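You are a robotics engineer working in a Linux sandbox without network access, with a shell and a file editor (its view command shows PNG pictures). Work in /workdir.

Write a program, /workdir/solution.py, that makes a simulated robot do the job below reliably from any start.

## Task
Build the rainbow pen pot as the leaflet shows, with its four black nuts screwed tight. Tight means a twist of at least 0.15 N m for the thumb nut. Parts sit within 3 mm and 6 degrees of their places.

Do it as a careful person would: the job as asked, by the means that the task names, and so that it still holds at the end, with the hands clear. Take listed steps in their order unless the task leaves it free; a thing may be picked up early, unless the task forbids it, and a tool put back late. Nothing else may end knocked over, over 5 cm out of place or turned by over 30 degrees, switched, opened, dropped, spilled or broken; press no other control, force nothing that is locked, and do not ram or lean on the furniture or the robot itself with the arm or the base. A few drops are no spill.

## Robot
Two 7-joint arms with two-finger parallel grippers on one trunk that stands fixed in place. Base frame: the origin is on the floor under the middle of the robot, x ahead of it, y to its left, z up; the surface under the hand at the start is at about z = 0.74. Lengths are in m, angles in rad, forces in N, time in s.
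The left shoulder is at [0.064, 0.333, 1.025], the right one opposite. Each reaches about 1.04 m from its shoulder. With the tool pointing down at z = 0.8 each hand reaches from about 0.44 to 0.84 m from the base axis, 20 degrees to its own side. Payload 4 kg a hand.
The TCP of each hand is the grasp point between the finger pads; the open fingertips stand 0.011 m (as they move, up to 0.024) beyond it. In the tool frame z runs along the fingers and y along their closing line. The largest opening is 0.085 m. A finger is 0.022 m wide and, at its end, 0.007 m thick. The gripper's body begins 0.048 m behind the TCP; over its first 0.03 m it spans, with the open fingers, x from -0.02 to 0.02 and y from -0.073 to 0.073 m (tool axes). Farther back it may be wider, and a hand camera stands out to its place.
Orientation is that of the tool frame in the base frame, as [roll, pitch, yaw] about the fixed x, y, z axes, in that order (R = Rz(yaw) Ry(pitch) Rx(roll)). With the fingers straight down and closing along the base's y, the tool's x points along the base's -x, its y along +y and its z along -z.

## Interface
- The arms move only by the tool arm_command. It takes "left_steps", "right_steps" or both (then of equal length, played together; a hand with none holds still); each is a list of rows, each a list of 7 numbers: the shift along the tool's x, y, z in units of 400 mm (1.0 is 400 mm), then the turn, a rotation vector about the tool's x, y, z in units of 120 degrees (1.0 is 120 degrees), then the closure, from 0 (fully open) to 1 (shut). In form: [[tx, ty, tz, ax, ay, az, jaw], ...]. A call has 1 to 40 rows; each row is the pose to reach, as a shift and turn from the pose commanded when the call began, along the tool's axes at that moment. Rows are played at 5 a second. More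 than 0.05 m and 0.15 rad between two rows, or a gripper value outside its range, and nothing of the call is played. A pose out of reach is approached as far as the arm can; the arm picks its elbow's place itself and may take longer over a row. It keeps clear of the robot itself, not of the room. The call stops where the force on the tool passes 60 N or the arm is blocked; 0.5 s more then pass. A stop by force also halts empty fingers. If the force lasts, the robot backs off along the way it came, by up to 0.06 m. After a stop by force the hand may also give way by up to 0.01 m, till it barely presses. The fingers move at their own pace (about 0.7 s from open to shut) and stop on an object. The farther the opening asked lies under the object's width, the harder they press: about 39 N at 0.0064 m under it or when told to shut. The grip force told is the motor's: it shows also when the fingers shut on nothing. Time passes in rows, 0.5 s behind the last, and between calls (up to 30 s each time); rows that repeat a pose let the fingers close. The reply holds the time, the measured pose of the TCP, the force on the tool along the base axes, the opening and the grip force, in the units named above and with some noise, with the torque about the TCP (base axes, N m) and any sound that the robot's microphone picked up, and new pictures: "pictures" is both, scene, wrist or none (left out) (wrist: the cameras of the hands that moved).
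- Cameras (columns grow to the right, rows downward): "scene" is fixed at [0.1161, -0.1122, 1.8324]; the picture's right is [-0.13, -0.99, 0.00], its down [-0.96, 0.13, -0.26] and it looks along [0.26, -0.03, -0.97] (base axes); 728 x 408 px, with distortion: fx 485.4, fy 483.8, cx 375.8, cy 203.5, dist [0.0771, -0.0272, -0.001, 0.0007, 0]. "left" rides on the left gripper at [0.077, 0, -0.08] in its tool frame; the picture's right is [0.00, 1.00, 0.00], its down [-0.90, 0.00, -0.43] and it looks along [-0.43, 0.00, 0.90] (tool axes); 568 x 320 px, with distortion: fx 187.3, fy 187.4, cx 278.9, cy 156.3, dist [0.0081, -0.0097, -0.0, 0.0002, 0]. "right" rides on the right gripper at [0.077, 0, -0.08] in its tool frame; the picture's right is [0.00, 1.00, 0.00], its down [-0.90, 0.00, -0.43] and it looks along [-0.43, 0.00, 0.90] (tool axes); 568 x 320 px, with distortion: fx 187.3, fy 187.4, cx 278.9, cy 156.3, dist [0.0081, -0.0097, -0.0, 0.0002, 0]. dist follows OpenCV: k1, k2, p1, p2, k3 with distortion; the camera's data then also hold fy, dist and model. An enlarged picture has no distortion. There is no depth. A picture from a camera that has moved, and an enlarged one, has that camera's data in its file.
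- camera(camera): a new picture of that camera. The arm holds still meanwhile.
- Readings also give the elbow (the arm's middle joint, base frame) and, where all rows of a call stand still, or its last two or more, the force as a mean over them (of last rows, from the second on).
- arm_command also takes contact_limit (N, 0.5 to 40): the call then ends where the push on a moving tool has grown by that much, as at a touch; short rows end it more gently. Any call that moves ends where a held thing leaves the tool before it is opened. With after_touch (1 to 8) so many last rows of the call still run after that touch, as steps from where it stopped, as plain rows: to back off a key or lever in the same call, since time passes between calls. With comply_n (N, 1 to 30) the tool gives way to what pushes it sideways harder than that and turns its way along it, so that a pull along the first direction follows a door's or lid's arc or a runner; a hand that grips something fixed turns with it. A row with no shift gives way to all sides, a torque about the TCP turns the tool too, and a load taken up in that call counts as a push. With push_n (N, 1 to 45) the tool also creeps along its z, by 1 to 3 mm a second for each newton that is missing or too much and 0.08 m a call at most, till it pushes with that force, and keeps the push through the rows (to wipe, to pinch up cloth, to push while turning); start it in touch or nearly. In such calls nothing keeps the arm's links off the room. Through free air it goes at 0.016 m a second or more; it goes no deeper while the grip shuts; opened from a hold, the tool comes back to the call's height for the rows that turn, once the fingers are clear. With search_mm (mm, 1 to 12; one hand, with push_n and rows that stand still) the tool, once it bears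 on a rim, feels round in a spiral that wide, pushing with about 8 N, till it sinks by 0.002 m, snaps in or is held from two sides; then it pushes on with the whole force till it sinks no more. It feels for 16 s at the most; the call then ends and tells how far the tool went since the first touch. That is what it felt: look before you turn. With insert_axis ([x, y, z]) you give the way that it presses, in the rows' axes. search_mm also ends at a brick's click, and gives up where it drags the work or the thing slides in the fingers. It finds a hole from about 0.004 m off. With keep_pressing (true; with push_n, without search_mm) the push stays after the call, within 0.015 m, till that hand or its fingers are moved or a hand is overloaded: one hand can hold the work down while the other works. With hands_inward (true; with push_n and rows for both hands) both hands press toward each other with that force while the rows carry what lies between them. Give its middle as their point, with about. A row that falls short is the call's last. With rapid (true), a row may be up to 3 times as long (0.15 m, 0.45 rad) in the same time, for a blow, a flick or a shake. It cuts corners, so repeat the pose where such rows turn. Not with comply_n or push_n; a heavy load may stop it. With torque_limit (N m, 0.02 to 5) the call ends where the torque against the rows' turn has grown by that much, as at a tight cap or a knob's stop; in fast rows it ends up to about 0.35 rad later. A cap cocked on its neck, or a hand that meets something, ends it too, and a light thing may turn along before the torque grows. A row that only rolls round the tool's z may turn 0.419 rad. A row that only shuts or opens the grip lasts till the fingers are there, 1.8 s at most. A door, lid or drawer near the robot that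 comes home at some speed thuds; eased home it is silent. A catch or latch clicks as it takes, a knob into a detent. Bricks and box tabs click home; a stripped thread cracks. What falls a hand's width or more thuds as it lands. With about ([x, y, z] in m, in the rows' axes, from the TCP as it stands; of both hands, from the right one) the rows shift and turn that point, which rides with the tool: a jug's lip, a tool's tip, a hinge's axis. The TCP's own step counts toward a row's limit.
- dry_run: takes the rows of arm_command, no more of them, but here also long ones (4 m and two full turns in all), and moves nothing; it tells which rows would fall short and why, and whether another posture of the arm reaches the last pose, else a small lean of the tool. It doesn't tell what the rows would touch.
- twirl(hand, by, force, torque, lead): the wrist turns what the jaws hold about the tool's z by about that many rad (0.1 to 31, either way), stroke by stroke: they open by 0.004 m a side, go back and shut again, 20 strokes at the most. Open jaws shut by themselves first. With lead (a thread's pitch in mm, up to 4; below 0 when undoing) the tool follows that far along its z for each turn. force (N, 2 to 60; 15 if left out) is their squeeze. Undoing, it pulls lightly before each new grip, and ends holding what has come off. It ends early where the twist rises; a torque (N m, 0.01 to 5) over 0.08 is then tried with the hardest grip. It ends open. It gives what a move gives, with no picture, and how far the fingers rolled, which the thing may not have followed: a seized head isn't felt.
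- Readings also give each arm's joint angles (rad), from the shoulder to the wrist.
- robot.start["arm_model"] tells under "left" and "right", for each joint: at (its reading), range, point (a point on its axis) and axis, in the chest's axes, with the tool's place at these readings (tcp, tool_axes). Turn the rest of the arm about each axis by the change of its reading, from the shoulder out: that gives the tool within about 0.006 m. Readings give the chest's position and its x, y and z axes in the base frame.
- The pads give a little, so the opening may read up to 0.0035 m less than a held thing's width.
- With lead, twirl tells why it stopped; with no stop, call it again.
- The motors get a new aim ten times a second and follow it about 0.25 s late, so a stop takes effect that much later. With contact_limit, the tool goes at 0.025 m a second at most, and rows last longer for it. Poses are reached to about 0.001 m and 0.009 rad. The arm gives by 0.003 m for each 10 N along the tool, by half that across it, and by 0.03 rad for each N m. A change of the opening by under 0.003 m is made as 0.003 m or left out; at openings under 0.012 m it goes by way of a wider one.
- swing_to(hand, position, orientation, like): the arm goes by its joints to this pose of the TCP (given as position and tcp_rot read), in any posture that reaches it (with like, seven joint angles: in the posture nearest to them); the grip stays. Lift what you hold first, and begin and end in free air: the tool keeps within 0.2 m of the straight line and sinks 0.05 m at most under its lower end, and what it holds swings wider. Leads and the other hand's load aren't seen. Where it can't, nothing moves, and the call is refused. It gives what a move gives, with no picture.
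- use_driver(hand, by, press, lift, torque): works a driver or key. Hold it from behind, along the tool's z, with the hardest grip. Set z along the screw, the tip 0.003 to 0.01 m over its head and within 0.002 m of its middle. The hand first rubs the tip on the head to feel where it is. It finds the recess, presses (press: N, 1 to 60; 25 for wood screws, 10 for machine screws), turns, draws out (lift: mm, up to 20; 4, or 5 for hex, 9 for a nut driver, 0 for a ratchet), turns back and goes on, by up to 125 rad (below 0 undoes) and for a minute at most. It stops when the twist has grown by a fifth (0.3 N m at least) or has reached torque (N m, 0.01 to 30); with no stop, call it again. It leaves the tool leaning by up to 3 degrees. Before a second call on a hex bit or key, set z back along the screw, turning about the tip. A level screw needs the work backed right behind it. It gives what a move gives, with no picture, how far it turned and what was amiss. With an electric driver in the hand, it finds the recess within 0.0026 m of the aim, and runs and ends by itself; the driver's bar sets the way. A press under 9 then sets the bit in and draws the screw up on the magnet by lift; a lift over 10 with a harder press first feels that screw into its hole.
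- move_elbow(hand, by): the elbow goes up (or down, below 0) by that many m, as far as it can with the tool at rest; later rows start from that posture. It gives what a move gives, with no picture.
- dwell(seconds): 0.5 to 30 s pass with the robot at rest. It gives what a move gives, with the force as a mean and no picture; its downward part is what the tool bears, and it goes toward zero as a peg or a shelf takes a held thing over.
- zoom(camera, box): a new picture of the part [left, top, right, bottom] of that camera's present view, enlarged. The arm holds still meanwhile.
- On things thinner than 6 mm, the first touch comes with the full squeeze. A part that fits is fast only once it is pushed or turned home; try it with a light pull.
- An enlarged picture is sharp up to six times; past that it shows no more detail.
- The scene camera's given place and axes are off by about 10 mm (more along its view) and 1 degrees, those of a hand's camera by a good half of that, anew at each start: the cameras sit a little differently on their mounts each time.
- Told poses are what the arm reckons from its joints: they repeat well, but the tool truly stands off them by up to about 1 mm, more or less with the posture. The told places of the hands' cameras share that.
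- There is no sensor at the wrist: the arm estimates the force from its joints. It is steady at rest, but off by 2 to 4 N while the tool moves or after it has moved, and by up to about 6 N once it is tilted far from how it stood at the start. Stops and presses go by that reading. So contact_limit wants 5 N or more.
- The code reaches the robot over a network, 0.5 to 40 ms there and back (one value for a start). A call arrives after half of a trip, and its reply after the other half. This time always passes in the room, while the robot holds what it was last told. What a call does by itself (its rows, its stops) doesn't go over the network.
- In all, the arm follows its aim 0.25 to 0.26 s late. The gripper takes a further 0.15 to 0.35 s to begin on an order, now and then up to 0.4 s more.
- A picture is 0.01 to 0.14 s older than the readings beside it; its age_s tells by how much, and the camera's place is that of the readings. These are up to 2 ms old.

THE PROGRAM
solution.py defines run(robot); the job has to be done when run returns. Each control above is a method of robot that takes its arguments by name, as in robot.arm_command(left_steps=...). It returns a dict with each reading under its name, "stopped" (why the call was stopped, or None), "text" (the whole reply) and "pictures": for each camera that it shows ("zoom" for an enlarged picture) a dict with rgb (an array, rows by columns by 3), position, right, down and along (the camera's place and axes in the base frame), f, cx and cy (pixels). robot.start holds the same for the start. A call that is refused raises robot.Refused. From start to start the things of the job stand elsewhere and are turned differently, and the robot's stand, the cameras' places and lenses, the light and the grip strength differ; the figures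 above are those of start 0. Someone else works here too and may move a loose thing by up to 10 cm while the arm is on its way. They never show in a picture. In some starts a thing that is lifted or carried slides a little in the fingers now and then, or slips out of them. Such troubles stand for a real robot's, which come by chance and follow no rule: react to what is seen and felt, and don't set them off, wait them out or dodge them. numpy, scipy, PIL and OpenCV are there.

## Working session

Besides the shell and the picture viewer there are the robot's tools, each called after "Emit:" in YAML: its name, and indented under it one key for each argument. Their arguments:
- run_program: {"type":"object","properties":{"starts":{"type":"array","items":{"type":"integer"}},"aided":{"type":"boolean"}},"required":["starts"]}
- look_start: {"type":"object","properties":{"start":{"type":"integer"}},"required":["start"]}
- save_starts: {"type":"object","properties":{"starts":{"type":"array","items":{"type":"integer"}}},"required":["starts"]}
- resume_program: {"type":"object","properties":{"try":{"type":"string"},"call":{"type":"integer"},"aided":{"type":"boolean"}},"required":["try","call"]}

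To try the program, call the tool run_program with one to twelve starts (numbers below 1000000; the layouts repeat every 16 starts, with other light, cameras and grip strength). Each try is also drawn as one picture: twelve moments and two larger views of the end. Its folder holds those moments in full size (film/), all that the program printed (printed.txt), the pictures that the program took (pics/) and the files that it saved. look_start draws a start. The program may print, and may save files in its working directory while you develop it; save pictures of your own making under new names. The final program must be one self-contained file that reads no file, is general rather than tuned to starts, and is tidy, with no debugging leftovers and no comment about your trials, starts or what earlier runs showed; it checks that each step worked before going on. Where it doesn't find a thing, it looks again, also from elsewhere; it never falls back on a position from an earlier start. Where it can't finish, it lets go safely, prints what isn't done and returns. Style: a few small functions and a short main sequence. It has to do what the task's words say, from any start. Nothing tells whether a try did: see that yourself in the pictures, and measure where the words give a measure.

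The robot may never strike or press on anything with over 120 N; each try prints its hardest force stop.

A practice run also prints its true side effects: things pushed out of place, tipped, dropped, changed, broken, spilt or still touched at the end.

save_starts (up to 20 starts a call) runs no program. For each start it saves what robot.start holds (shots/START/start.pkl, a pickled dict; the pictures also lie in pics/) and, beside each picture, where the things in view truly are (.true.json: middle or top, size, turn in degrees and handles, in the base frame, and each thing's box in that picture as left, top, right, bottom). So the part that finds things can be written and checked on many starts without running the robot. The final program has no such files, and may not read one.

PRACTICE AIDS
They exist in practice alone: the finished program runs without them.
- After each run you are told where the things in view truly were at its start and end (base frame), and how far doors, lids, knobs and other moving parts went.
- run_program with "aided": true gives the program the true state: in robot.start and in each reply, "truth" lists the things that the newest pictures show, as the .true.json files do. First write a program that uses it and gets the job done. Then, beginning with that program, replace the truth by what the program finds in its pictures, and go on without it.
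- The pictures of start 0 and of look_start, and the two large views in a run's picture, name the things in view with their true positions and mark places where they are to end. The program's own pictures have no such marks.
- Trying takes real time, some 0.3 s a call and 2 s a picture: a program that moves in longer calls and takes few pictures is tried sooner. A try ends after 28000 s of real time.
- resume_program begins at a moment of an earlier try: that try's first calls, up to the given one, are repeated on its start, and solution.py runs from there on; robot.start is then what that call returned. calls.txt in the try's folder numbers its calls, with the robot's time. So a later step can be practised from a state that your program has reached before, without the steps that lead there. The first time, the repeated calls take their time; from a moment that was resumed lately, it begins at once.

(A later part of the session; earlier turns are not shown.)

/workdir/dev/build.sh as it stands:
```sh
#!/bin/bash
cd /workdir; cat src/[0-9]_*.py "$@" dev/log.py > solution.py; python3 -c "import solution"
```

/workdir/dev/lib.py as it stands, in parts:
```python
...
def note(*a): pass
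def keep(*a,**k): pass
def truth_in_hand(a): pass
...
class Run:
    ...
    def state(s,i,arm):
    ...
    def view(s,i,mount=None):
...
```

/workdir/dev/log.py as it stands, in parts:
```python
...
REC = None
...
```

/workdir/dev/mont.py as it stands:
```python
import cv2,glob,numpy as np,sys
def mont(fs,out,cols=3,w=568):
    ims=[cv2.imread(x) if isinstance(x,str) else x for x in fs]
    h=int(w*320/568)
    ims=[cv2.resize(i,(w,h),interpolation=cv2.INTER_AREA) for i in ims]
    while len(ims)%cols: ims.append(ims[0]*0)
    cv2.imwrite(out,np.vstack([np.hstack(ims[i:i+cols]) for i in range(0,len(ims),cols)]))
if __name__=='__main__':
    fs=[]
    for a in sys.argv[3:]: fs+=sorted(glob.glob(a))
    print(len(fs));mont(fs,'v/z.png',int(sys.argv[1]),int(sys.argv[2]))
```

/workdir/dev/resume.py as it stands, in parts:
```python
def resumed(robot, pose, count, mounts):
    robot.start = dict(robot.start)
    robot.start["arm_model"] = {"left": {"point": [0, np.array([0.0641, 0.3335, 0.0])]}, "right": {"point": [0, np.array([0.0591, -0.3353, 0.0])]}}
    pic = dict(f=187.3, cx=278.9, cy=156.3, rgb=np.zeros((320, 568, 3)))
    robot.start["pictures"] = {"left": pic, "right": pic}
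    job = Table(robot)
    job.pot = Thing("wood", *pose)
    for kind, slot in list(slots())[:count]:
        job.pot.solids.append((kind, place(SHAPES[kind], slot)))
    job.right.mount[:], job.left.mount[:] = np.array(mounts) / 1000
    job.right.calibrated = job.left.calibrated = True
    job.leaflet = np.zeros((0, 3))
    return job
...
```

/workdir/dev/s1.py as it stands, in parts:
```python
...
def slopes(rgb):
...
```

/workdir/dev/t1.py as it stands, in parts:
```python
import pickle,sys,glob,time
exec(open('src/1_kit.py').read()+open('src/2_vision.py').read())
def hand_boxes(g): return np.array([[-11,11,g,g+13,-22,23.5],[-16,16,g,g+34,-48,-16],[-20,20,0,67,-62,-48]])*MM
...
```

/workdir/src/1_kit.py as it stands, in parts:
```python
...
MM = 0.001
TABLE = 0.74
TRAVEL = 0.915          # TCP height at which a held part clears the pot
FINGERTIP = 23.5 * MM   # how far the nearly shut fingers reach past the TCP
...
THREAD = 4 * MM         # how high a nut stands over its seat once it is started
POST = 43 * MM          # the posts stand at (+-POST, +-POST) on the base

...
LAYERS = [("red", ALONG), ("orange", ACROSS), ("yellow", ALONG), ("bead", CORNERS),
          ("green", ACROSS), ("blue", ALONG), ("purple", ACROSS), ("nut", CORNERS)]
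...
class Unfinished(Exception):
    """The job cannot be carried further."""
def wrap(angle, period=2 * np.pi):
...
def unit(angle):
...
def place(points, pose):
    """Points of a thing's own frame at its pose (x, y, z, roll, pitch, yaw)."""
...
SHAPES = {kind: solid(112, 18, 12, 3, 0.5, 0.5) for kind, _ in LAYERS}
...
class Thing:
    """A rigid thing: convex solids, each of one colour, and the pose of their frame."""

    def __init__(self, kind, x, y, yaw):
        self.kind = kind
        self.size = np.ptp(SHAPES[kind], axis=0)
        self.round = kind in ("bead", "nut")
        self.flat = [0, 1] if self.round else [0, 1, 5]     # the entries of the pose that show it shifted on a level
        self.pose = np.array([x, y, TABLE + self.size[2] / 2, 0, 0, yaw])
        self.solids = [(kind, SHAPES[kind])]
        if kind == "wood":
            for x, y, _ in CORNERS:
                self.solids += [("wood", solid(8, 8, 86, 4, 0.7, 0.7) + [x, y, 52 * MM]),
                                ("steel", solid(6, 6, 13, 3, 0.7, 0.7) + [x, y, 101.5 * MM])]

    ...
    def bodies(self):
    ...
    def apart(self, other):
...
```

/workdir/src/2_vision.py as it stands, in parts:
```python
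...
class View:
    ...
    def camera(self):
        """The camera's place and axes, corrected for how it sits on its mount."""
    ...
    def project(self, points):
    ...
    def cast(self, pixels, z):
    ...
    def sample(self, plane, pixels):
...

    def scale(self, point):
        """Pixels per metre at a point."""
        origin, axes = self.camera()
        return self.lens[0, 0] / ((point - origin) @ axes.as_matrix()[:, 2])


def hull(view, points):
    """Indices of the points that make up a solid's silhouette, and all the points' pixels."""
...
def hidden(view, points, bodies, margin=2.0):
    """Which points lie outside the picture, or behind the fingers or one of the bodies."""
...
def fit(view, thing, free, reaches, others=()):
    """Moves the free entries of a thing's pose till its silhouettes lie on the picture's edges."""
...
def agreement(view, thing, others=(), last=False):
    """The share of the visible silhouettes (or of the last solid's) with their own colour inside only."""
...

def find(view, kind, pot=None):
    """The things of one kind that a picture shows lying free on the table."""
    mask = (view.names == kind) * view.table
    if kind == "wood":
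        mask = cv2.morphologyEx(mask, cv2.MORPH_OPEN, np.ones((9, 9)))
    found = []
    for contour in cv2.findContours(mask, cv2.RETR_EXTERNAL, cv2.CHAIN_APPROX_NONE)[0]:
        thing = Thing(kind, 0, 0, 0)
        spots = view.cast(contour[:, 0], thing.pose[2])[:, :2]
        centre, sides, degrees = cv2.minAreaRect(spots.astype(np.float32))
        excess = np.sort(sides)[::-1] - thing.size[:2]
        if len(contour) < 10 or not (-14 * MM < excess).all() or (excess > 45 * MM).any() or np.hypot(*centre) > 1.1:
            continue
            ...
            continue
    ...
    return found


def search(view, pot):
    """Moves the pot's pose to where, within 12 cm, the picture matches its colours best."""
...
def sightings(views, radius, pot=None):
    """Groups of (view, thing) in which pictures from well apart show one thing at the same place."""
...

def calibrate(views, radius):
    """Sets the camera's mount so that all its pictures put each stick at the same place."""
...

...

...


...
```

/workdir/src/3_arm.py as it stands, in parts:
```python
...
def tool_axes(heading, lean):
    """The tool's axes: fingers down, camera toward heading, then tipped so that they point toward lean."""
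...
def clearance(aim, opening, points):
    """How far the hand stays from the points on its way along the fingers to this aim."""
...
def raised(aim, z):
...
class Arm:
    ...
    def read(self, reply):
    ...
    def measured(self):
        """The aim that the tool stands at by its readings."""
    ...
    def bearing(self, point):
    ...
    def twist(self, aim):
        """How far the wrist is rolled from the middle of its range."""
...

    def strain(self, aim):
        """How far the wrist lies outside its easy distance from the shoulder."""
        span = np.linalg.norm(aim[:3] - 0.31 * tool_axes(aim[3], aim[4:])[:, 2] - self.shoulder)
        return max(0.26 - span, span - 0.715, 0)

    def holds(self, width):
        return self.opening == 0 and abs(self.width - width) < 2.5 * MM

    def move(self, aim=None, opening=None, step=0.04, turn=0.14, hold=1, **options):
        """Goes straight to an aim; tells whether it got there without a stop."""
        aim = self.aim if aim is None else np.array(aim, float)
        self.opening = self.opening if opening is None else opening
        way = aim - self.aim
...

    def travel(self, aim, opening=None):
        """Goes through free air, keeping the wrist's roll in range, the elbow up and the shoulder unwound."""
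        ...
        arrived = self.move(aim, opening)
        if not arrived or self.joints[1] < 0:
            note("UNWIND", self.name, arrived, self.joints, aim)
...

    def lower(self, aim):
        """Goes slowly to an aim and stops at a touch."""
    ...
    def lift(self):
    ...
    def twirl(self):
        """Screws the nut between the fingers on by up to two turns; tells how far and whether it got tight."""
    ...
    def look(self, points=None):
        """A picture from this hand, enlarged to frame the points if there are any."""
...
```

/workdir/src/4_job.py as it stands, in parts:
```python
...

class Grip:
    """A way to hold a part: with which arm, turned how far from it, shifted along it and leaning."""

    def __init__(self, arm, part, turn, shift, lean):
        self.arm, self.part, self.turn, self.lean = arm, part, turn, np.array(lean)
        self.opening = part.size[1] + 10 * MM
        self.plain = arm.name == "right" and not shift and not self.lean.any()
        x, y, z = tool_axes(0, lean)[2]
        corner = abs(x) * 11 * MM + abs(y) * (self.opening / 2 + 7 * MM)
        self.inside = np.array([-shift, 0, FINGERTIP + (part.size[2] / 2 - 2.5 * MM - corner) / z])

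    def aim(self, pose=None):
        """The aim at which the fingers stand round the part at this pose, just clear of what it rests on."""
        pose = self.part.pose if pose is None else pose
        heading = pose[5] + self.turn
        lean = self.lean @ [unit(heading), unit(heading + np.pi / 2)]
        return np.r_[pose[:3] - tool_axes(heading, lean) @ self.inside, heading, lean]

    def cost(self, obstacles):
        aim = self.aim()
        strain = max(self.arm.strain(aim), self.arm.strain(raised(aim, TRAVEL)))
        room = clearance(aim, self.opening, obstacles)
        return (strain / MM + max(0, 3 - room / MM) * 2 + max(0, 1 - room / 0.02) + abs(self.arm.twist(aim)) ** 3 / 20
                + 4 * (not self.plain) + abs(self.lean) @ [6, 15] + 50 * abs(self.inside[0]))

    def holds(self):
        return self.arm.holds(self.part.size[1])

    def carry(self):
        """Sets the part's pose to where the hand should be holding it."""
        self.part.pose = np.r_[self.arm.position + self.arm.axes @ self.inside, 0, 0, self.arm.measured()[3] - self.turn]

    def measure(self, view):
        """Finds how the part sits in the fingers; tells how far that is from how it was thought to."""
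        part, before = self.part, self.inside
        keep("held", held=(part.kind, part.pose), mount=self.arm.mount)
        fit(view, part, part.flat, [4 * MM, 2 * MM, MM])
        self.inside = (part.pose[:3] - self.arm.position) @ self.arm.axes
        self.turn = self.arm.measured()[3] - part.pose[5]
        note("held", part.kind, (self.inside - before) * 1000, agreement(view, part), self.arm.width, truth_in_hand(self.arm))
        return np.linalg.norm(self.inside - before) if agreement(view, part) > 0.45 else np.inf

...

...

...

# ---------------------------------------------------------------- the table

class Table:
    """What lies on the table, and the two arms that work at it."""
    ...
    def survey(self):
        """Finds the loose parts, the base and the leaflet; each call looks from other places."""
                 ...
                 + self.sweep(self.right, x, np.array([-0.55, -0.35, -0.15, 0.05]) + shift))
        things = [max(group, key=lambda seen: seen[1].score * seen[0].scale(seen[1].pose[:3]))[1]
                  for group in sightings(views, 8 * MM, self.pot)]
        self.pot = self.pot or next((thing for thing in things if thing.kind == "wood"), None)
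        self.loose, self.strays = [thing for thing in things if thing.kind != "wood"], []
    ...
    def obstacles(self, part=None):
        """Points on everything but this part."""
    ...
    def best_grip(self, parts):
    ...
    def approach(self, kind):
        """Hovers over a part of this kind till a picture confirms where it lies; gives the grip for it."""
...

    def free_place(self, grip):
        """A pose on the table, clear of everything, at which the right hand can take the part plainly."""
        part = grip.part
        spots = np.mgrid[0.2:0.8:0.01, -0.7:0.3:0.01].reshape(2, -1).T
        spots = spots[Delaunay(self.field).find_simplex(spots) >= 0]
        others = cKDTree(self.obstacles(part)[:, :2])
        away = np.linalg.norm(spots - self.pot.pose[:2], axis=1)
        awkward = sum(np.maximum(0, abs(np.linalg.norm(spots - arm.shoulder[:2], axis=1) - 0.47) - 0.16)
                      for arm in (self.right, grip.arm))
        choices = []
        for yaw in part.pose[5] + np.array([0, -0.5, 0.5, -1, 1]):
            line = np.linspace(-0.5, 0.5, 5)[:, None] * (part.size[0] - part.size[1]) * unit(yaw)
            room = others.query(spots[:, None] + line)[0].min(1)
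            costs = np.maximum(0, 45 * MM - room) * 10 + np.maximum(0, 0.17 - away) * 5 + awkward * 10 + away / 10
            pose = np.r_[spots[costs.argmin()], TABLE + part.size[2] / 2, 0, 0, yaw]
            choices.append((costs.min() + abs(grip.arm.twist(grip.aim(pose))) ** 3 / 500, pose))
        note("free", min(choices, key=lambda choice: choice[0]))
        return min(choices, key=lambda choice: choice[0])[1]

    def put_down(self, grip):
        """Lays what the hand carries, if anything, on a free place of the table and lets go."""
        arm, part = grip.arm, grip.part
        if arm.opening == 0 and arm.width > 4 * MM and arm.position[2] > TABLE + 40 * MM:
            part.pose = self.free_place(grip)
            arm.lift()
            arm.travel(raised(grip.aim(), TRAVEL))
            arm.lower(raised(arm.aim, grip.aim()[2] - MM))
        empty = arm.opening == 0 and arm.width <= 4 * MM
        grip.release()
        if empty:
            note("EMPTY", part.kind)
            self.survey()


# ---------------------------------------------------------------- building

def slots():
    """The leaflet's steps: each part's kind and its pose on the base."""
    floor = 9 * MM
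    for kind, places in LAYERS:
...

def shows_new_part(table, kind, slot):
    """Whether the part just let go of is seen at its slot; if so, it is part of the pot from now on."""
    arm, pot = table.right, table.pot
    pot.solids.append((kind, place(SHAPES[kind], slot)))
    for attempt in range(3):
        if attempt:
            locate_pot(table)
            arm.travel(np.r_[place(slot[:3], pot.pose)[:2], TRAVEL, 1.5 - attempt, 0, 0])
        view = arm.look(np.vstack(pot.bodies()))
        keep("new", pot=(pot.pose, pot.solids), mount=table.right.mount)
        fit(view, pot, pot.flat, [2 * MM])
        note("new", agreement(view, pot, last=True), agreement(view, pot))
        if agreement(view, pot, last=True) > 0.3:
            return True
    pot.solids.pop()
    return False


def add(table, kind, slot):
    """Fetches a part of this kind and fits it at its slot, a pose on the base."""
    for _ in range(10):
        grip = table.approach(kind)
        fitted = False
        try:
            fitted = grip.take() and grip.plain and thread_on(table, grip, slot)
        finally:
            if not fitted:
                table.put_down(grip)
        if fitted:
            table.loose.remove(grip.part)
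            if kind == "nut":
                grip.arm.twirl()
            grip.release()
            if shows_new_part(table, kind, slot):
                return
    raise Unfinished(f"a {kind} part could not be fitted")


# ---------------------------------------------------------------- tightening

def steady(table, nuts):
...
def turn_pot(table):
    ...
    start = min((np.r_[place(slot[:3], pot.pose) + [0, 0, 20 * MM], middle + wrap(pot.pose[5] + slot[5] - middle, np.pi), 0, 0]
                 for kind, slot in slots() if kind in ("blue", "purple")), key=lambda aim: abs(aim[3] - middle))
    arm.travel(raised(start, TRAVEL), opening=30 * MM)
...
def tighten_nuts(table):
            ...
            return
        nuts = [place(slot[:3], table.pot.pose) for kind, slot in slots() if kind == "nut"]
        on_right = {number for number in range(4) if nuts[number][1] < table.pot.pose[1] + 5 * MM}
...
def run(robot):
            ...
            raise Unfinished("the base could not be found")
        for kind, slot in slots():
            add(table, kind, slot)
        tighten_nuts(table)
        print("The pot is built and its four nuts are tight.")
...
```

```bash
cd /workdir; cp -r src src_v2; python3 - <<'E'
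def sub(s,a,b,n=1):
    assert s.count(a)>=1,a
    return s.replace(a,b)
p='src/1_kit.py';s=open(p).read()
s=sub(s,'''    def __init__(self, kind, x, y, yaw):
        self.kind = kind
''','''    def __init__(self, kind, x, y, yaw, tipped=False):
        self.kind, self.tipped, self.missed = kind, tipped, []
''')
s=sub(s,'''        self.flat = [0, 1] if self.round else [0, 1, 5]     # the entries of the pose that show it shifted on a level
        self.pose = np.array([x, y, TABLE + self.size[2] / 2, 0, 0, yaw])
''','''        self.flat = [0, 1] if self.round and not tipped else [0, 1, 5]      # the pose's entries that show on a level
        self.width, self.height = self.size[[2, 1] if tipped and not self.round else [1, 1 if tipped else 2]]
        tilt = np.pi / 2 * tipped * np.array([not self.round, self.round])
        self.pose = np.r_[x, y, TABLE + self.height / 2, tilt, yaw]
''')
open(p,'w').write(s)

p='src/2_vision.py';s=open(p).read()
s=sub(s,'''    def scale(self, point):''','''    def slopes(self):
        """Each pixel's edge direction, as a complex number of twice that angle and a size of up to 1."""
        down, right = np.gradient(cv2.GaussianBlur(np.sqrt(self.rgb), (0, 0), 1), axis=(0, 1))
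        doubled = ((right + 1j * down) ** 2).sum(2)
        return doubled / (abs(doubled) + 1e-4)

    def scale(self, point):''')
s=sub(s,'''def find(view''','''def marks(view, part):
    """Points on the edges that a picture shows on and round a part, at its top's height, and their directions."""
    slopes, (corners, pixels) = view.slopes(), hull(view, part.bodies()[0])
    mask = cv2.fillConvexPoly(np.zeros(slopes.shape, np.uint8), np.int32(pixels[corners].round()), 1)
    rows, columns = np.nonzero(cv2.dilate(mask, np.ones((5, 5))) * abs(slopes) > 0.5)
    points = view.cast(np.c_[columns, rows], part.pose[2] + part.height / 2)
    chosen = np.flatnonzero(~hidden(view, points, []))[::3]
    return points[chosen], slopes[rows, columns][chosen]


def find(view''')
open(p,'w').write(s)
E
cat > dev/s2.py <<'E'
import sys; sys.path.insert(0,'/workdir/dev')
from lib import *
for d in sorted(glob.glob(f'runs/{sys.argv[1]}_start*')):
    r=Run(d[5:]);out=[];S={};T=0
    for t,i,k in r.kept:
        if t!='held': continue
        v=r.view(i);p,R,w=r.state(i,'right')
        if 'take' in r.log[i][3]:
            q=Thing(k['held'][0],0,0,0);q.pose=k['held'][1].copy();fit(v,q,q.flat,[4*MM,2*MM,MM]);P,D=marks(v,q);P=(P-p)@R;continue
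        t0=time.time()
        moves=np.mgrid[-5:5.1:.5,0:1,-8:8.1:.5].reshape(3,-1).T
        sc=(v.sample(v.slopes(),v.project((P+moves[:,None]*MM)@R.T+p))@D.conj()).real/len(D)
        b=(sc-abs(moves)@[.02,0,.005]).argmax();T=max(T,time.time()-t0)
        S.setdefault(q.kind if q.round else 'stick',[]).append((sc[b],len(D)))
        if abs(moves[b]).max()>.4:
            tr=[((np.array(o['centre'])-p)@R*1000).round(0)[[0,2]].tolist() for o in v.truth if 'centre' in o and 'base' not in o['name'] and np.linalg.norm(np.array(o['centre'])-p)<.04]
            out.append('%d %s %s %.2f %s'%(i,q.kind[:3],moves[b][[0,2]].tolist(),sc[b],tr))
    print(d[-2:],' | '.join(out),{k:'%.2f %d'%tuple(np.min(x,0)) for k,x in S.items()},'%.2f'%T)
E
python3 dev/s2.py 021
```

```text
32 39 red [0.0, 1.0] 0.54 [[2.0, 19.0]] | 69 ora [0.0, -0.5] 0.54 [[0.0, 22.0]] | 99 yel [0.0, 2.0] 0.52 [[2.0, 23.0]] | 114 yel [0.0, 0.5] 0.57 [[2.0, 20.0]] | 129 bea [0.0, -1.0] 0.51 [[-0.0, 19.0]] | 174 bea [0.0, 0.5] 0.52 [[1.0, 18.0]] | 189 gre [0.0, -0.5] 0.57 [[0.0, 20.0]] | 204 gre [0.0, -0.5] 0.58 [[0.0, 21.0]] | 230 blu [0.0, 0.5] 0.63 [[2.0, 20.0]] | 290 pur [0.0, 0.5] 0.53 [] | 320 nut [0.0, 0.5] 0.31 [] | 336 nut [0.0, 0.5] 0.32 [] {'stick': '0.52 1686', 'bead': '0.50 2719', 'nut': '0.31 3123'} 0.19
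33 101 ora [0.0, -0.5] 0.51 [[0.0, 20.0]] | 129 ora [0.0, 1.0] 0.56 [[1.0, 21.0]] | 159 yel [0.0, -0.5] 0.54 [[-0.0, 20.0]] | 219 bea [0.0, -1.5] 0.46 [[2.0, 16.0]] | 454 nut [0.0, 0.5] 0.31 [] {'stick': '0.49 1832', 'bead': '0.41 2814', 'nut': '0.28 4005'} 0.30
34 40 red [0.0, 2.0] 0.47 [[1.0, 22.0]] | 268 gre [0.0, -0.5] 0.43 [[1.0, 19.0]] | 297 gre [0.0, 2.0] 0.41 [[2.0, 22.0]] | 312 blu [0.0, 0.5] 0.46 [[1.0, 19.0]] | 326 blu [0.5, 0.0] 0.43 [[1.0, 21.0]] | 355 blu [0.5, 0.0] 0.49 [[2.0, 20.0]] | 397 blu [0.0, 0.5] 0.45 [[2.0, 19.0]] | 440 pur [0.0, 2.0] 0.44 [[2.0, 23.0]] | 497 pur [0.0, -0.5] 0.42 [] | 536 nut [0.0, 0.5] 0.24 [] | 552 nut [0.0, 0.5] 0.29 [] | 568 nut [0.0, 0.5] 0.18 [] {'stick': '0.37 2133', 'bead': '0.34 3557', 'nut': '0.18 4972'} 0.43
35 147 ora [0.0, 1.5] 0.51 [[2.0, 22.0]] | 175 ora [0.0, 0.5] 0.53 [[1.0, 20.0]] {'stick': '0.51 1710'} 0.10
36 44 red [0.0, 2.0] 0.45 [[0.0, 22.0]] | 104 yel [0.0, -0.5] 0.47 [[1.0, 21.0]] {'stick': '0.39 2247', 'bead': '0.34 3211'} 0.27
37 39 red [0.0, -0.5] 0.64 [[3.0, 20.0]] | 110 red [0.0, 0.5] 0.57 [[3.0, 19.0]] | 191 yel [0.0, -0.5] 0.65 [[2.0, 20.0]] | 236 bea [-0.5, 0.5] 0.49 [[1.0, 19.0]] | 251 bea [0.0, -4.5] 0.55 [[1.0, 14.0]] | 312 gre [0.0, 0.5] 0.62 [[1.0, 20.0]] | 355 blu [0.0, 0.5] 0.60 [[0.0, 20.0]] | 370 pur [0.0, 0.5] 0.54 [[1.0, 20.0]] | 486 nut [0.0, 0.5] 0.25 [] {'stick': '0.52 1793', 'bead': '0.49 2794', 'nut': '0.25 3605'} 0.26
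38 110 yel [0.0, -0.5] 0.53 [[1.0, 20.0]] | 229 gre [0.0, -0.5] 0.53 [[0.0, 19.0]] | 244 blu [0.0, -0.5] 0.52 [[0.0, 20.0]] | 317 nut [0.0, 0.5] 0.40 [] | 327 nut [0.0, 0.5] 0.40 [] | 341 nut [0.0, 0.5] 0.33 [] | 369 nut [0.0, -0.5] 0.45 [] | 374 nut [0.0, -0.5] 0.46 [] | 379 nut [0.0, -0.5] 0.44 [] | 409 nut [0.0, -0.5] 0.45 [] | 430 nut [0.0, -0.5] 0.37 [] | 457 nut [0.0, -0.5] 0.40 [] {'stick': '0.50 1923', 'bead': '0.37 3451', 'nut': '0.23 3812'} 0.34
39 86 ora [0.0, 0.5] 0.50 [[2.0, 19.0]] | 161 bea [-0.5, 0.5] 0.50 [[2.0, 18.0]] | 176 bea [-0.5, 0.5] 0.52 [[1.0, 19.0]] | 191 bea [-0.5, -2.0] 0.44 [[0.0, 16.0]] | 205 bea [0.0, -0.5] 0.52 [[2.0, 18.0]] | 220 gre [0.0, 0.5] 0.63 [[2.0, 20.0]] | 248 gre [0.0, 0.5] 0.65 [[1.0, 20.0]] | 294 pur [0.0, 0.5] 0.53 [] | 345 pur [0.0, -0.5] 0.63 [[1.0, 21.0]] | 412 nut [0.0, 0.5] 0.37 [] {'stick': '0.50 1858', 'bead': '0.44 3228', 'nut': '0.31 3814'} 0.28
40 292 pur [0.0, 0.5] 0.49 [[1.0, 21.0]] | 490 nut [0.0, 0.5] 0.19 [] | 580 nut [0.0, 0.5] 0.14 [] {'stick': '0.40 2119', 'bead': '0.33 3732', 'nut': '0.11 5041'} 0.43
41 77 red [0.0, 0.5] 0.54 [[0.0, 20.0]] | 294 bea [-0.5, 0.5] 0.42 [[1.0, 18.0]] | 366 bea [0.0, 0.5] 0.36 [[2.0, 18.0]] {'stick': '0.47 2134', 'bead': '0.33 3900'} 0.27
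42 256 gre [0.0, -0.5] 0.53 [[1.0, 20.0]] | 429 nut [0.0, 0.5] 0.25 [] {'stick': '0.48 1724', 'bead': '0.38 3214', 'nut': '0.24 3453'} 0.28
43 110 ora [-0.5, 0.0] 0.51 [[1.0, 20.0]] | 153 yel [0.0, -0.5] 0.57 [[1.0, 19.0]] | 273 gre [0.0, -0.5] 0.54 [[1.0, 21.0]] | 288 blu [0.0, 0.5] 0.55 [[1.0, 20.0]] | 317 blu [0.0, -0.5] 0.54 [[1.0, 20.0]] | 332 pur [0.0, -0.5] 0.52 [] {'stick': '0.47 1611', 'bead': '0.45 2925', 'nut': '0.33 3320'} 0.28
```

```bash
cd /workdir; python3 - <<'E'
def sub(s,a,b,n=1):
    assert s.count(a)>=1,a
    return s.replace(a,b)
def between(s,a,b,new):
    i=s.index(a);j=s.index(b,i);return s[:i]+new+s[j:]
p='src/2_vision.py';s=open(p).read()
s=sub(s,"abs(doubled) + 1e-4)","abs(doubled) + 2e-4)")
s=sub(s,"[]))[::3]","[]))[::5]")
open(p,'w').write(s)

p='src/3_arm.py';s=open(p).read()
s=between(s,"    def strain(self","    def move(",'''    def strain(self, aim):
        """How far the wrist lies outside its easy distance from the shoulder, or across the trunk."""
        span = np.linalg.norm(aim[:3] - 0.31 * tool_axes(aim[3], aim[4:])[:, 2] - self.shoulder)
        return max(0.26 - span, span - 0.715, (-self.side * self.bearing(aim) - 1.22) / 2, 0)

    def holds(self, width):
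        return self.opening == 0 and abs(self.width - width) < 1.6 * MM

    def empty(self):
        return self.opening == 0 and self.width < 5 * MM

''')
s=sub(s,"if not arrived or self.joints[1] < 0:","if self.joints[1] < 0 or not (arrived or self.empty()):")
open(p,'w').write(s)

p='src/4_job.py';s=open(p).read()
s=between(s,"class Grip:","# ---------------------------------------------------------------- the table",'''class Grip:
    """A way to hold a part: with which arm, turned how far from it, shifted along it and leaning."""

    def __init__(self, arm, part, turn, shift, lean):
        self.arm, self.part, self.turn, self.lean = arm, part, turn, np.array(lean)
        self.opening, self.marks, self.slopes = part.width + 10 * MM, None, None
        self.plain = arm.name == "right" and not (shift or self.lean.any() or part.tipped)
        x, y, z = tool_axes(0, lean)[2]
        corner = abs(x) * 11 * MM + abs(y) * (self.opening / 2 + 7 * MM)
        self.inside = np.array([-shift, 0, FINGERTIP + (part.height / 2 - 2 * MM - corner) / z])

    def aim(self, pose=None):
        """The aim at which the fingers stand round the part at this pose, just clear of what it rests on."""
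        pose = self.part.pose if pose is None else pose
        heading = pose[5] + self.turn
        lean = self.lean @ [unit(heading), unit(heading + np.pi / 2)]
        return np.r_[pose[:3] - tool_axes(heading, lean) @ self.inside, heading, lean]

    def cost(self, obstacles, pose=None):
        aim = self.aim(pose)
        strain = max(self.arm.strain(aim), self.arm.strain(raised(aim, TRAVEL)))
        room = clearance(aim, self.opening, obstacles)
        missed = sum(np.exp(-abs(wrap(aim - tried, np.pi)) @ [50, 50, 0, 1.5, 2, 2])
                     for arm, tried in self.part.missed if arm is self.arm)
        return (strain / MM + max(0, 3 - room / MM) * 2 + max(0, 1 - room / 0.02) + abs(self.arm.twist(aim)) ** 3 / 20
                + 4 * (not self.plain) + abs(self.lean) @ [6, 15] + 50 * abs(self.inside[0]) + 5 * missed)

    def holds(self):
        return self.arm.holds(self.part.width)

    def carry(self):
        """Sets the part's pose to where the hand should be holding it."""
        self.part.pose = np.r_[self.arm.position + self.arm.axes @ self.inside, 0, 0, self.arm.measured()[3] - self.turn]

    def measure(self):
        """Finds how the part sits in the fingers while it still rests on the table; tells whether it sits well."""
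        arm, part, planned = self.arm, self.part, self.inside
        view = arm.look(part.bodies()[0])
        keep("held", held=(part.kind, part.pose), mount=self.arm.mount)
        fit(view, part, part.flat, [4 * MM, 2 * MM, MM])
        points, self.slopes = marks(view, part)
        self.marks, self.inside = (points - arm.position) @ arm.axes, (part.pose[:3] - arm.position) @ arm.axes
        self.turn = arm.measured()[3] - part.pose[5]
        note("held", part.kind, self.inside * 1000, agreement(view, part), self.arm.width, truth_in_hand(self.arm))
        return np.linalg.norm(self.inside - planned) < 5 * MM and agreement(view, part) > 0.45

    def follow(self, view):
        """Allows for any slide in the fingers, by finding the part's edges again in a later picture."""
        slides = np.mgrid[-5:5.1:1, 0:1, -8:8.1:0.5].reshape(3, -1).T * MM
        pixels = view.project((self.marks + slides[:, None]) @ self.arm.axes.T + self.arm.position)
        likeness = (view.sample(view.slopes(), pixels) @ self.slopes.conj()).real / len(self.slopes)
        slide = slides[(likeness - abs(slides) @ [30, 0, 10]).argmax()]
        note("SLID" if np.linalg.norm(slide) > 0.6 * MM else "same", slide * 1000, likeness.max())
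        self.marks, self.inside = self.marks + slide, self.inside + slide
        self.carry()

    def take(self):
        """Shuts the fingers on the part and lifts it; tells whether they hold it."""
        arm, aim = self.arm, self.aim()
        aim[3] = arm.aim[3] + wrap(aim[3] - arm.aim[3])
        start = aim - np.r_[tool_axes(aim[3], aim[4:])[:, 2], 0, 0, 0] * 22 * MM
        arm.move(raised(start, TRAVEL), hold=0)
        if arm.lower(start) and arm.lower(aim):
            arm.move(opening=0)
        if self.holds() and (not self.plain or self.measure()):
            return arm.lift() and self.holds()
        note("MISSED", self.part.kind, arm.width * 1000, (arm.position - aim[:3]) * 1000)
        self.part.missed.append((arm, aim))
        return False

    def release(self):
        """Opens the fingers, draws them back along their own line and lifts them."""
        self.arm.move(opening=self.opening)
        if self.lean.any():
            self.arm.move(self.arm.aim - np.r_[self.arm.axes[:, 2], 0, 0, 0] * 22 * MM, hold=0)
        self.arm.lift()


def grips(arm, part):
    """The ways to take a part; a tipped bead or nut is taken with its top toward the camera."""
    if part.round:
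        choices = ([0], [0], [-0.45, -0.3], [0]) if part.tipped else (np.arange(16) * np.pi / 8, [0], LEANS, [0])
    else:
        choices = [0, np.pi], [0, -0.02, 0.02, -0.035, 0.035], LEANS, [0] if part.tipped else LEANS[:3]
    return [Grip(arm, part, turn, shift, lean) for turn, shift, *lean in itertools.product(*choices)]


''')
s=between(s,"        things = [max(group","        self.pot = self.pot or",'''        things = distinct(sightings(views, 8 * MM, self.pot))
''')
s=between(s,"    def free_place(self","# ---------------------------------------------------------------- building",'''    def free_place(self, grip):
        """A pose on the table, clear of everything, at which the right hand can take the part plainly."""
        part, points = grip.part, self.obstacles(grip.part)
        spots = np.mgrid[0.2:0.8:0.02, -0.7:0.3:0.02].reshape(2, -1).T
        spots = spots[Delaunay(self.field).find_simplex(spots) >= 0]
        others, away = cKDTree(points[:, :2]), np.linalg.norm(spots - self.pot.pose[:2], axis=1)
        awkward = sum(np.maximum(0, abs(np.linalg.norm(spots - arm.shoulder[:2], axis=1) - 0.47) - 0.16)
                      for arm in (self.right, grip.arm))
        choices = []
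        for yaw in part.pose[5] + np.arange(-3, 3.1, 0.5):
            line = np.linspace(-0.5, 0.5, 5)[:, None] * (part.size[0] - part.size[1]) * unit(yaw)
            room = others.query(spots[:, None] + line)[0].min(1)
            costs = (np.maximum(0, 45 * MM - room) + np.maximum(0, 0.17 - away) / 2 + awkward) / MM + 5 * away
            for number in costs.argsort()[:60:4]:
                pose = np.r_[spots[number], TABLE + part.height / 2, 0, 0, yaw]
                choices.append((costs[number] + grip.cost(points, pose) + abs(yaw - part.pose[5]) / 3, pose))
        note("free", *min(choices, key=lambda choice: choice[0]))
        return min(choices, key=lambda choice: choice[0])[1]

    def put_down(self, grip):
        """Lays what the hand carries on a free place of the table, right side up if it was tipped, and lets go."""
        arm, part = grip.arm, grip.part
        carried = arm.opening == 0 and not arm.empty() and arm.position[2] > TABLE + 40 * MM
        if carried:
            if part.tipped:
                grip.lean = grip.lean + [1.25, 0] if part.round else np.array([0, 0.95])
            pose = self.free_place(grip)
            arm.lift()
            if arm.travel(raised(grip.aim(pose), TRAVEL)):
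                arm.lower(raised(arm.aim, grip.aim(pose)[2] - 2 * MM))
            self.loose[self.loose.index(part)] = Thing(part.kind, *pose[[0, 1, 5]])
        lost = arm.empty()
        grip.release()
        if lost:
            note("EMPTY", part.kind)
            self.survey()


''')
s=between(s,"def slots():","def shows_new_part",'''def layers():
    """The leaflet's steps: each one's kind of part and its slots, as poses on the base."""
    floor = 9 * MM
    for kind, places in LAYERS:
        height = np.ptp(SHAPES[kind][:, 2])
        yield kind, [np.array([x, y, floor + height / 2 + THREAD * (kind == "nut"), 0, 0, yaw]) for x, y, yaw in places]
        floor += height


def hover(arm, pot, slot):
    """Goes above a slot with the camera along it, or for a corner slot looking across the pot."""
    aims = [np.r_[place(slot[:3], pot.pose)[:2], TRAVEL, pot.pose[5] + slot[5] + turn, 0, 0] for turn in (0, np.pi)]
    if slot[0] and slot[1]:
        aims = [np.r_[aims[0][:3], pot.pose[5] + np.arctan2(*way), 0, 0] for way in ([0, -slot[0]], [-slot[1], 0])]
    arm.travel(min(aims, key=lambda aim: abs(arm.twist(aim))))


def locate_pot(table, slot=np.zeros(6), grip=None):
    """Measures the pot from above this slot, and how the part in this grip sits."""
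    arm, pot = table.right, table.pot
    for _ in range(4):
        hover(arm, pot, slot)
        if grip and not grip.holds():
            return
        held, before = [grip.part] if grip else [], pot.pose.copy()
        if grip:
            grip.carry()
        view = arm.look(np.vstack([body for thing in [pot] + held for body in thing.bodies()]))
        if grip:
            grip.follow(view)
        keep("pot", pot=(pot.pose, pot.solids), held=grip and (grip.part.kind, grip.part.pose), mount=arm.mount)
        fit(view, pot, pot.flat, [5 * MM, 2 * MM, MM], held)
        note("pot", (pot.pose - before)[[0, 1, 5]] * 1000, agreement(view, pot, held))
        if abs(pot.pose - before) @ [1, 1, 0, 0, 0, POST] < 4 * MM and agreement(view, pot, held) > 0.55:
            return
        if agreement(view, pot, held) < 0.65:
            search(arm.look(), pot)
            note("SEARCH", (pot.pose - before)[[0, 1, 5]] * 1000)
    raise Unfinished("the pot could not be made out")


def thread_on(table, grip, slot):
    """Lowers the held part over its posts, feeling round for them if it lands on top; tells whether it went down."""
    arm, part, pot = grip.arm, grip.part, table.pot
    locate_pot(table, slot, grip)
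    turn = 0 if part.round else wrap(pot.pose[5] + slot[5] - part.pose[5], np.pi)
    aim = grip.aim(np.r_[place(slot[:3], pot.pose), 0, 0, part.pose[5] + turn])
    height = aim[2] + TABLE + 125 * MM - (place(slot[:3], pot.pose)[2] - part.height / 2)
    for touch in range(14):
        spot = aim + np.r_[0.6 * MM * np.sqrt(touch) * unit(2.4 * touch), 0, 0, 0, 0]
        if grip.holds() and arm.move(raised(spot, height), hold=0):
            arm.lower(spot)
        note("down", touch, (arm.measured() - aim)[:3] * 1000)
        if not grip.holds() or arm.position[2] < aim[2] + (3 if part.kind == "nut" else 7) * MM:
            return grip.holds()
        note("BLOCKED")
        height = arm.position[2] + 3 * MM
    arm.lift()
    return False


''')
s=between(s,"def shows_new_part","# ---------------------------------------------------------------- tightening",'''def shows_new_part(table, kind, slot):
    """Whether the part just let go of is seen at its slot; if so, it is part of the pot from now on."""
    arm, pot = table.right, table.pot
    pot.solids.append((kind, place(SHAPES[kind], slot)))
    for attempt in range(3):
        if attempt:
            locate_pot(table)
            arm.travel(np.r_[place(slot[:3], pot.pose)[:2], TRAVEL, 1.5 - attempt, 0, 0])
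        view = arm.look(np.vstack(pot.bodies()))
        keep("new", pot=(pot.pose, pot.solids), mount=table.right.mount)
        fit(view, pot, pot.flat, [3 * MM, MM])
        note("new", agreement(view, pot, last=True), agreement(view, pot))
        if agreement(view, pot, last=True) > 0.3:
            return True
    pot.solids.pop()
    return False


def add(table, kind, slots):
    """Fetches a part of this kind and fits it at the nearest of these slots; gives the slots left."""
    for _ in range(14):
        grip = table.approach(kind)
        slot = min(slots, key=lambda slot: np.linalg.norm(place(slot[:3], table.pot.pose) - grip.part.pose[:3]))
        at_pot = False
        try:
            at_pot = grip.take() and grip.plain and (thread_on(table, grip, slot) or grip.arm.empty())
        finally:
            if not at_pot:
                table.put_down(grip)
        if at_pot:
            if kind == "nut" and grip.holds():
                grip.arm.twirl()
            grip.release()
            if shows_new_part(table, kind, slot):
                table.loose.remove(grip.part)
                return [other for other in slots if other is not slot]
            note("GONE", kind)
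            table.survey()
    raise Unfinished(f"a {kind} part could not be fitted")


''')
s=sub(s,'''for kind, slot in slots() if kind in ("blue", "purple")), key''','''for kind, slots in layers() for slot in slots if kind in ("blue", "purple")), key''')
s=sub(s,'''for kind, slot in slots() if kind == "nut"]''','''for slot in dict(layers())["nut"]]''')
s=sub(s,'''        for kind, slot in slots():
            add(table, kind, slot)
''','''        for kind, slots in layers():
            while slots:
                slots = add(table, kind, slots)
''')
open(p,'w').write(s)

p='src/1_kit.py';s=open(p).read()
s=sub(s,"POST = 43 * MM ","LEANS = [0, -0.2, 0.2, -0.45, 0.45]     # how far the hand may be tipped to get at a part\nPOST = 43 * MM ")
open(p,'w').write(s)
p='src/2_vision.py';s=open(p).read()
s=sub(s,"def calibrate(",'''def distinct(groups):
    """The best sighting of each thing; a vague dark spot is not taken for a nut."""
    things = []
    for group in sorted(groups, key=len, reverse=True):
        thing = max(group, key=lambda seen: seen[1].score * seen[0].scale(seen[1].pose[:3]))[1]
        clear = thing.kind != "nut" or max(seen.score for _, seen in group) > 0.65
        if clear and not any(other.kind == thing.kind and other.apart(thing) < 17 * MM for other in things):
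            things.append(thing)
    return things


def calibrate(''')
open(p,'w').write(s)
p='dev/resume.py';s=open(p).read()
s=sub(s,"list(slots())[:count]","[(k, s) for k, ss in layers() for s in ss][:count]")
open(p,'w').write(s)
E
grep -h '] held' runs/021_*/notes.txt | awk '{w=$(NF-5); for(i=1;i<=NF;i++) if($i ~ /^0\.0[12][0-9]*$/ && $(i+1) ~ /^\[/) print $4=="bead"||$4=="nut"?$4:"stick", $i}' | sort | uniq -c | awk '{printf "%s %s x%s; ",$2,$3,$1}'
```

```text
bead 0.0203 x2; bead 0.0204 x30; bead 0.0205 x10; bead 0.0206 x6; bead 0.0207 x6; bead 0.0208 x19; bead 0.0209 x17; nut 0.0251 x8; nut 0.0252 x40; nut 0.0255 x13; nut 0.0256 x16; nut 0.0257 x8; nut 0.0259 x30; nut 0.026 x18; nut 0.0261 x2; stick 0.0178 x26; stick 0.0179 x53; stick 0.018 x147; stick 0.0181 x48; stick 0.0182 x28; 
```

```bash
cd /workdir; cat > dev/x1.py <<'E'
def photos(table, part, tag):
    arm = table.right
    for h in (-2.0, -0.7, 0.6, 1.9):
        arm.travel(np.r_[part.pose[:2], TRAVEL, h, 0, 0], opening=part.width + 0.01)
        view = arm.look(part.pose[:3] + 0.07 * np.array([[1, 1, 0], [1, -1, 0], [-1, -1, 0], [-1, 1, 0]]))
        keep("photo", tag_=tag, kind=part.kind, pose=part.pose)
        seen = [t for t in find(view, part.kind, table.pot) if t.apart(part) < 0.08]
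        if seen:
            part.pose[:2] = min(seen, key=part.apart).pose[:2]
    near = [(o['name'], o['centre'], o.get('tilt')) for o in REC.log[-1][2]['truth'] if 'centre' in o and np.linalg.norm(np.array(o['centre'][:2]) - part.pose[:2]) < 0.03]
    note("photos", tag, part.pose, near)
    return view

def turn_once(table, part, tipped_now, tag):
    """quarter turn; returns new thing with yaw = heading of the turn"""
    arm = table.right
    turns = [0] if tipped_now else np.arange(16) * np.pi / 8
    pts = table.obstacles(part)
    grip = min((Grip(arm, part, t, 0, (-0.45, 0)) for t in turns), key=lambda g: g.cost(pts))
    note("cost", grip.cost(pts))
    arm.travel(raised(grip.aim(), TRAVEL), opening=grip.opening)
    ok = grip.take(); note("took", ok, arm.width)
    i = table.loose.index(part); part.tipped = True
    table.put_down(grip)
    new = table.loose[i]; heading = arm.aim[3]
    new = table.loose[i] = Thing(part.kind, *new.pose[:2], heading + np.pi * (tag == "nut-side2") * 0, tipped=not tipped_now)
    view = photos(table, new, tag)
    if new.tipped:
        fit(view, new, new.flat, [4 * MM, 2 * MM, MM]); note("fitted", new.pose, heading)
    return new

def run(robot):
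    table = Table(robot); arm = table.right
    table.survey()
    try:
        grip = table.approach("bead"); part = grip.part
        if grip.arm is arm:
            part = turn_once(table, part, False, "bead-side")
            part = turn_once(table, part, True, "bead-up")
        part = table.approach("nut").part
        photos(table, part, "nut-up0")
        for k, tag in enumerate(["nut-side1", "nut-down", "nut-side2", "nut-up"]):
            part = turn_once(table, part, k % 2 == 1, tag)
    except Exception:
        note(traceback.format_exc())
    try:
        grip = table.approach("yellow"); part = grip.part
        grip.take(); i = table.loose.index(part)
        grip.lean = np.array([0, 1.4]); pose = table.free_place(grip)
        arm.travel(raised(grip.aim(pose), TRAVEL)); arm.lower(raised(arm.aim, 0.745)); note("low", arm.position)
        arm.move(opening=0.04); arm.move(arm.aim - np.r_[arm.axes[:, 2], 0, 0, 0] * 22 * MM, hold=0); arm.lift()
        part = table.loose[i] = Thing("yellow", *pose[[0, 1, 5]], tipped=True)
        view = photos(table, part, "stick-side")
        fit(view, part, part.flat, [6 * MM, 3 * MM, MM])
        grip = table.best_grip([part]); arm.travel(raised(grip.aim(), TRAVEL), opening=grip.opening)
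        note("took", grip.take(), arm.width); table.put_down(grip)
        photos(table, table.loose[i], "stick-flat")
    except Exception:
        note(traceback.format_exc())
    try:
        table.loose = [t for t in table.loose if t is not part or t.kind != "nut"]
        grip = table.approach("nut"); grip.take(); part, pot = grip.part, table.pot
        for slot in dict(layers())["nut"][:3]:
            out = []
            for off in [(0, 0), (.7, 0), (-.7, 0), (0, .7), (0, -.7), (1.4, 0), (-1.4, 0), (0, 1.4), (0, -1.4)]:
                locate_pot(table, slot, grip)
                aim = grip.aim(np.r_[place(slot[:3], pot.pose), 0, 0, part.pose[5]])
                spot = aim + np.r_[arm.axes[:, :2] @ off * MM, 0, 0, 0]
                arm.move(raised(spot, aim[2] + 0.015), hold=0); e = (arm.position - aim[:3]) @ arm.axes * 1000
                arm.lower(raised(spot, aim[2] + 0.003))
                out.append('%s(%.1f,%.1f,%.1f)' % ('ok' if arm.position[2] < aim[2] + 0.0042 else 'X', *e[:2], (arm.position[2] - aim[2]) * 1000))
                arm.lift()
            note("MAP", *out)
        table.put_down(grip)
    except Exception:
        note(traceback.format_exc())
E
dev/build.sh dev/x1.py
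```

```text
(no output)
```

Emit:
run_program:
  starts: [38,42,35]
  aided: true

```text
start 38: the program ran to its end; ended at 510 s after 292 calls; force stops 0; side effects: pp nut2 is still touched; picture: runs/022_start38/film.png
truly, at the start (base frame, m): pot base middle [0.365, -0.12, 0.798], turned 140.0 degrees; drilled stick middle [0.335, -0.443, 0.746], turned -92.0 degrees; drilled stick middle [0.553, 0.071, 0.746], turned 6.0 degrees; drilled stick middle [0.544, -0.195, 0.746], turned 21.0 degrees; drilled stick middle [0.352, -0.002, 0.746], turned 2.0 degrees; drilled stick middle [0.478, -0.597, 0.746], turned 54.0 degrees; drilled stick middle [0.343, -0.317, 0.746], turned 1.0 degrees; barrel bead middle [0.499, 0.139, 0.748], turned 80.0 degrees; barrel bead middle [0.433, 0.139, 0.748], turned 138.0 degrees; barrel bead middle [0.495, 0.006, 0.748], turned 47.0 degrees; barrel bead middle [0.541, -0.011, 0.748], turned -152.0 degrees; drilled stick middle [0.564, -0.074, 0.746], turned 153.0 degrees; drilled stick middle [0.389, 0.2, 0.746], turned 173.0 degrees; drilled stick middle [0.61, 0.199, 0.746], turned -121.0 degrees; drilled stick middle [0.34, 0.076, 0.746], turned 176.0 degrees; drilled stick middle [0.388, -0.494, 0.746], turned -93.0 degrees
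truly, at the end (base frame, m): 
wall 458 cpu 23

start 42: the program ran to its end; ended at 466 s after 258 calls; force stops 0; side effects: pp nut0 is still touched; picture: runs/022_start42/film.png
truly, at the start (base frame, m): pot base middle [0.432, -0.236, 0.798], turned -92.0 degrees; drilled stick middle [0.638, -0.528, 0.746], turned -84.0 degrees; drilled stick middle [0.51, -0.054, 0.746], turned -18.0 degrees; drilled stick middle [0.315, -0.227, 0.746], turned 92.0 degrees; drilled stick middle [0.369, -0.068, 0.746], turned 21.0 degrees; drilled stick middle [0.474, -0.384, 0.746], turned -64.0 degrees; drilled stick middle [0.448, -0.495, 0.746], turned 31.0 degrees; barrel bead middle [0.32, 0.156, 0.748], turned -116.0 degrees; barrel bead middle [0.449, 0.094, 0.748], turned 80.0 degrees; barrel bead middle [0.552, 0.05, 0.748], turned -72.0 degrees; barrel bead middle [0.269, -0.131, 0.748], turned -152.0 degrees; drilled stick middle [0.393, 0.136, 0.746], turned -72.0 degrees; drilled stick middle [0.303, 0.046, 0.746], turned -133.0 degrees; drilled stick middle [0.355, -0.364, 0.746], turned -178.0 degrees; drilled stick middle [0.368, -0.138, 0.746], turned -5.0 degrees; drilled stick middle [0.59, -0.232, 0.746], turned -110.0 degrees
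truly, at the end (base frame, m): 
wall 403 cpu 21

start 35: the program ran to its end; ended at 1089 s after 449 calls; force stops 0; side effects: pp nut3 on the floor; picture: runs/022_start35/film.png
truly, at the start (base frame, m): pot base middle [0.388, -0.176, 0.798], turned 89.0 degrees; drilled stick middle [0.293, -0.643, 0.746], turned -3.0 degrees; drilled stick middle [0.423, 0.076, 0.746], turned -110.0 degrees; drilled stick middle [0.505, -0.402, 0.746], turned 21.0 degrees; drilled stick middle [0.293, -0.054, 0.746], turned -1.0 degrees; drilled stick middle [0.354, -0.351, 0.746], turned 43.0 degrees; drilled stick middle [0.36, -0.439, 0.746], turned -174.0 degrees; barrel bead middle [0.338, 0.141, 0.748], turned 174.0 degrees; barrel bead middle [0.285, 0.141, 0.748], turned 17.0 degrees; barrel bead middle [0.243, 0.039, 0.748], turned 160.0 degrees; barrel bead middle [0.356, 0.199, 0.748], turned 7.0 degrees; drilled stick middle [0.544, -0.145, 0.746], turned -86.0 degrees; drilled stick middle [0.618, 0.079, 0.746], turned 19.0 degrees; drilled stick middle [0.333, 0.034, 0.746], turned 63.0 degrees; drilled stick middle [0.255, -0.132, 0.746], turned 51.0 degrees; drilled stick middle [0.344, -0.512, 0.746], turned 168.0 degrees
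truly, at the end (base frame, m): pot base middle [0.372, -0.176, 0.798], turned 96.0 degrees; drilled stick middle [0.293, -0.643, 0.746], turned -3.0 degrees; drilled stick middle [0.423, 0.076, 0.746], turned -110.0 degrees; drilled stick middle [0.505, -0.402, 0.746], turned 21.0 degrees; drilled stick middle [0.293, -0.054, 0.746], turned -1.0 degrees; drilled stick middle [0.354, -0.351, 0.746], turned 43.0 degrees; drilled stick middle [0.385, -0.56, 0.746], turned -174.0 degrees; barrel bead middle [0.338, 0.141, 0.748], turned 174.0 degrees; barrel bead middle [0.285, 0.141, 0.748], turned 17.0 degrees; barrel bead middle [0.243, 0.039, 0.748], turned 160.0 degrees; barrel bead middle [0.497, -0.02, 0.748], turned -168.0 degrees; drilled stick middle [0.544, -0.145, 0.746], turned -86.0 degrees; drilled stick middle [0.618, 0.079, 0.746], turned 19.0 degrees; drilled stick middle [0.333, 0.034, 0.746], turned 63.0 degrees; drilled stick middle [0.255, -0.132, 0.746], turned 51.0 degrees; drilled stick middle [0.344, -0.512, 0.746], turned 168.0 degrees
wall 849 cpu 21
```

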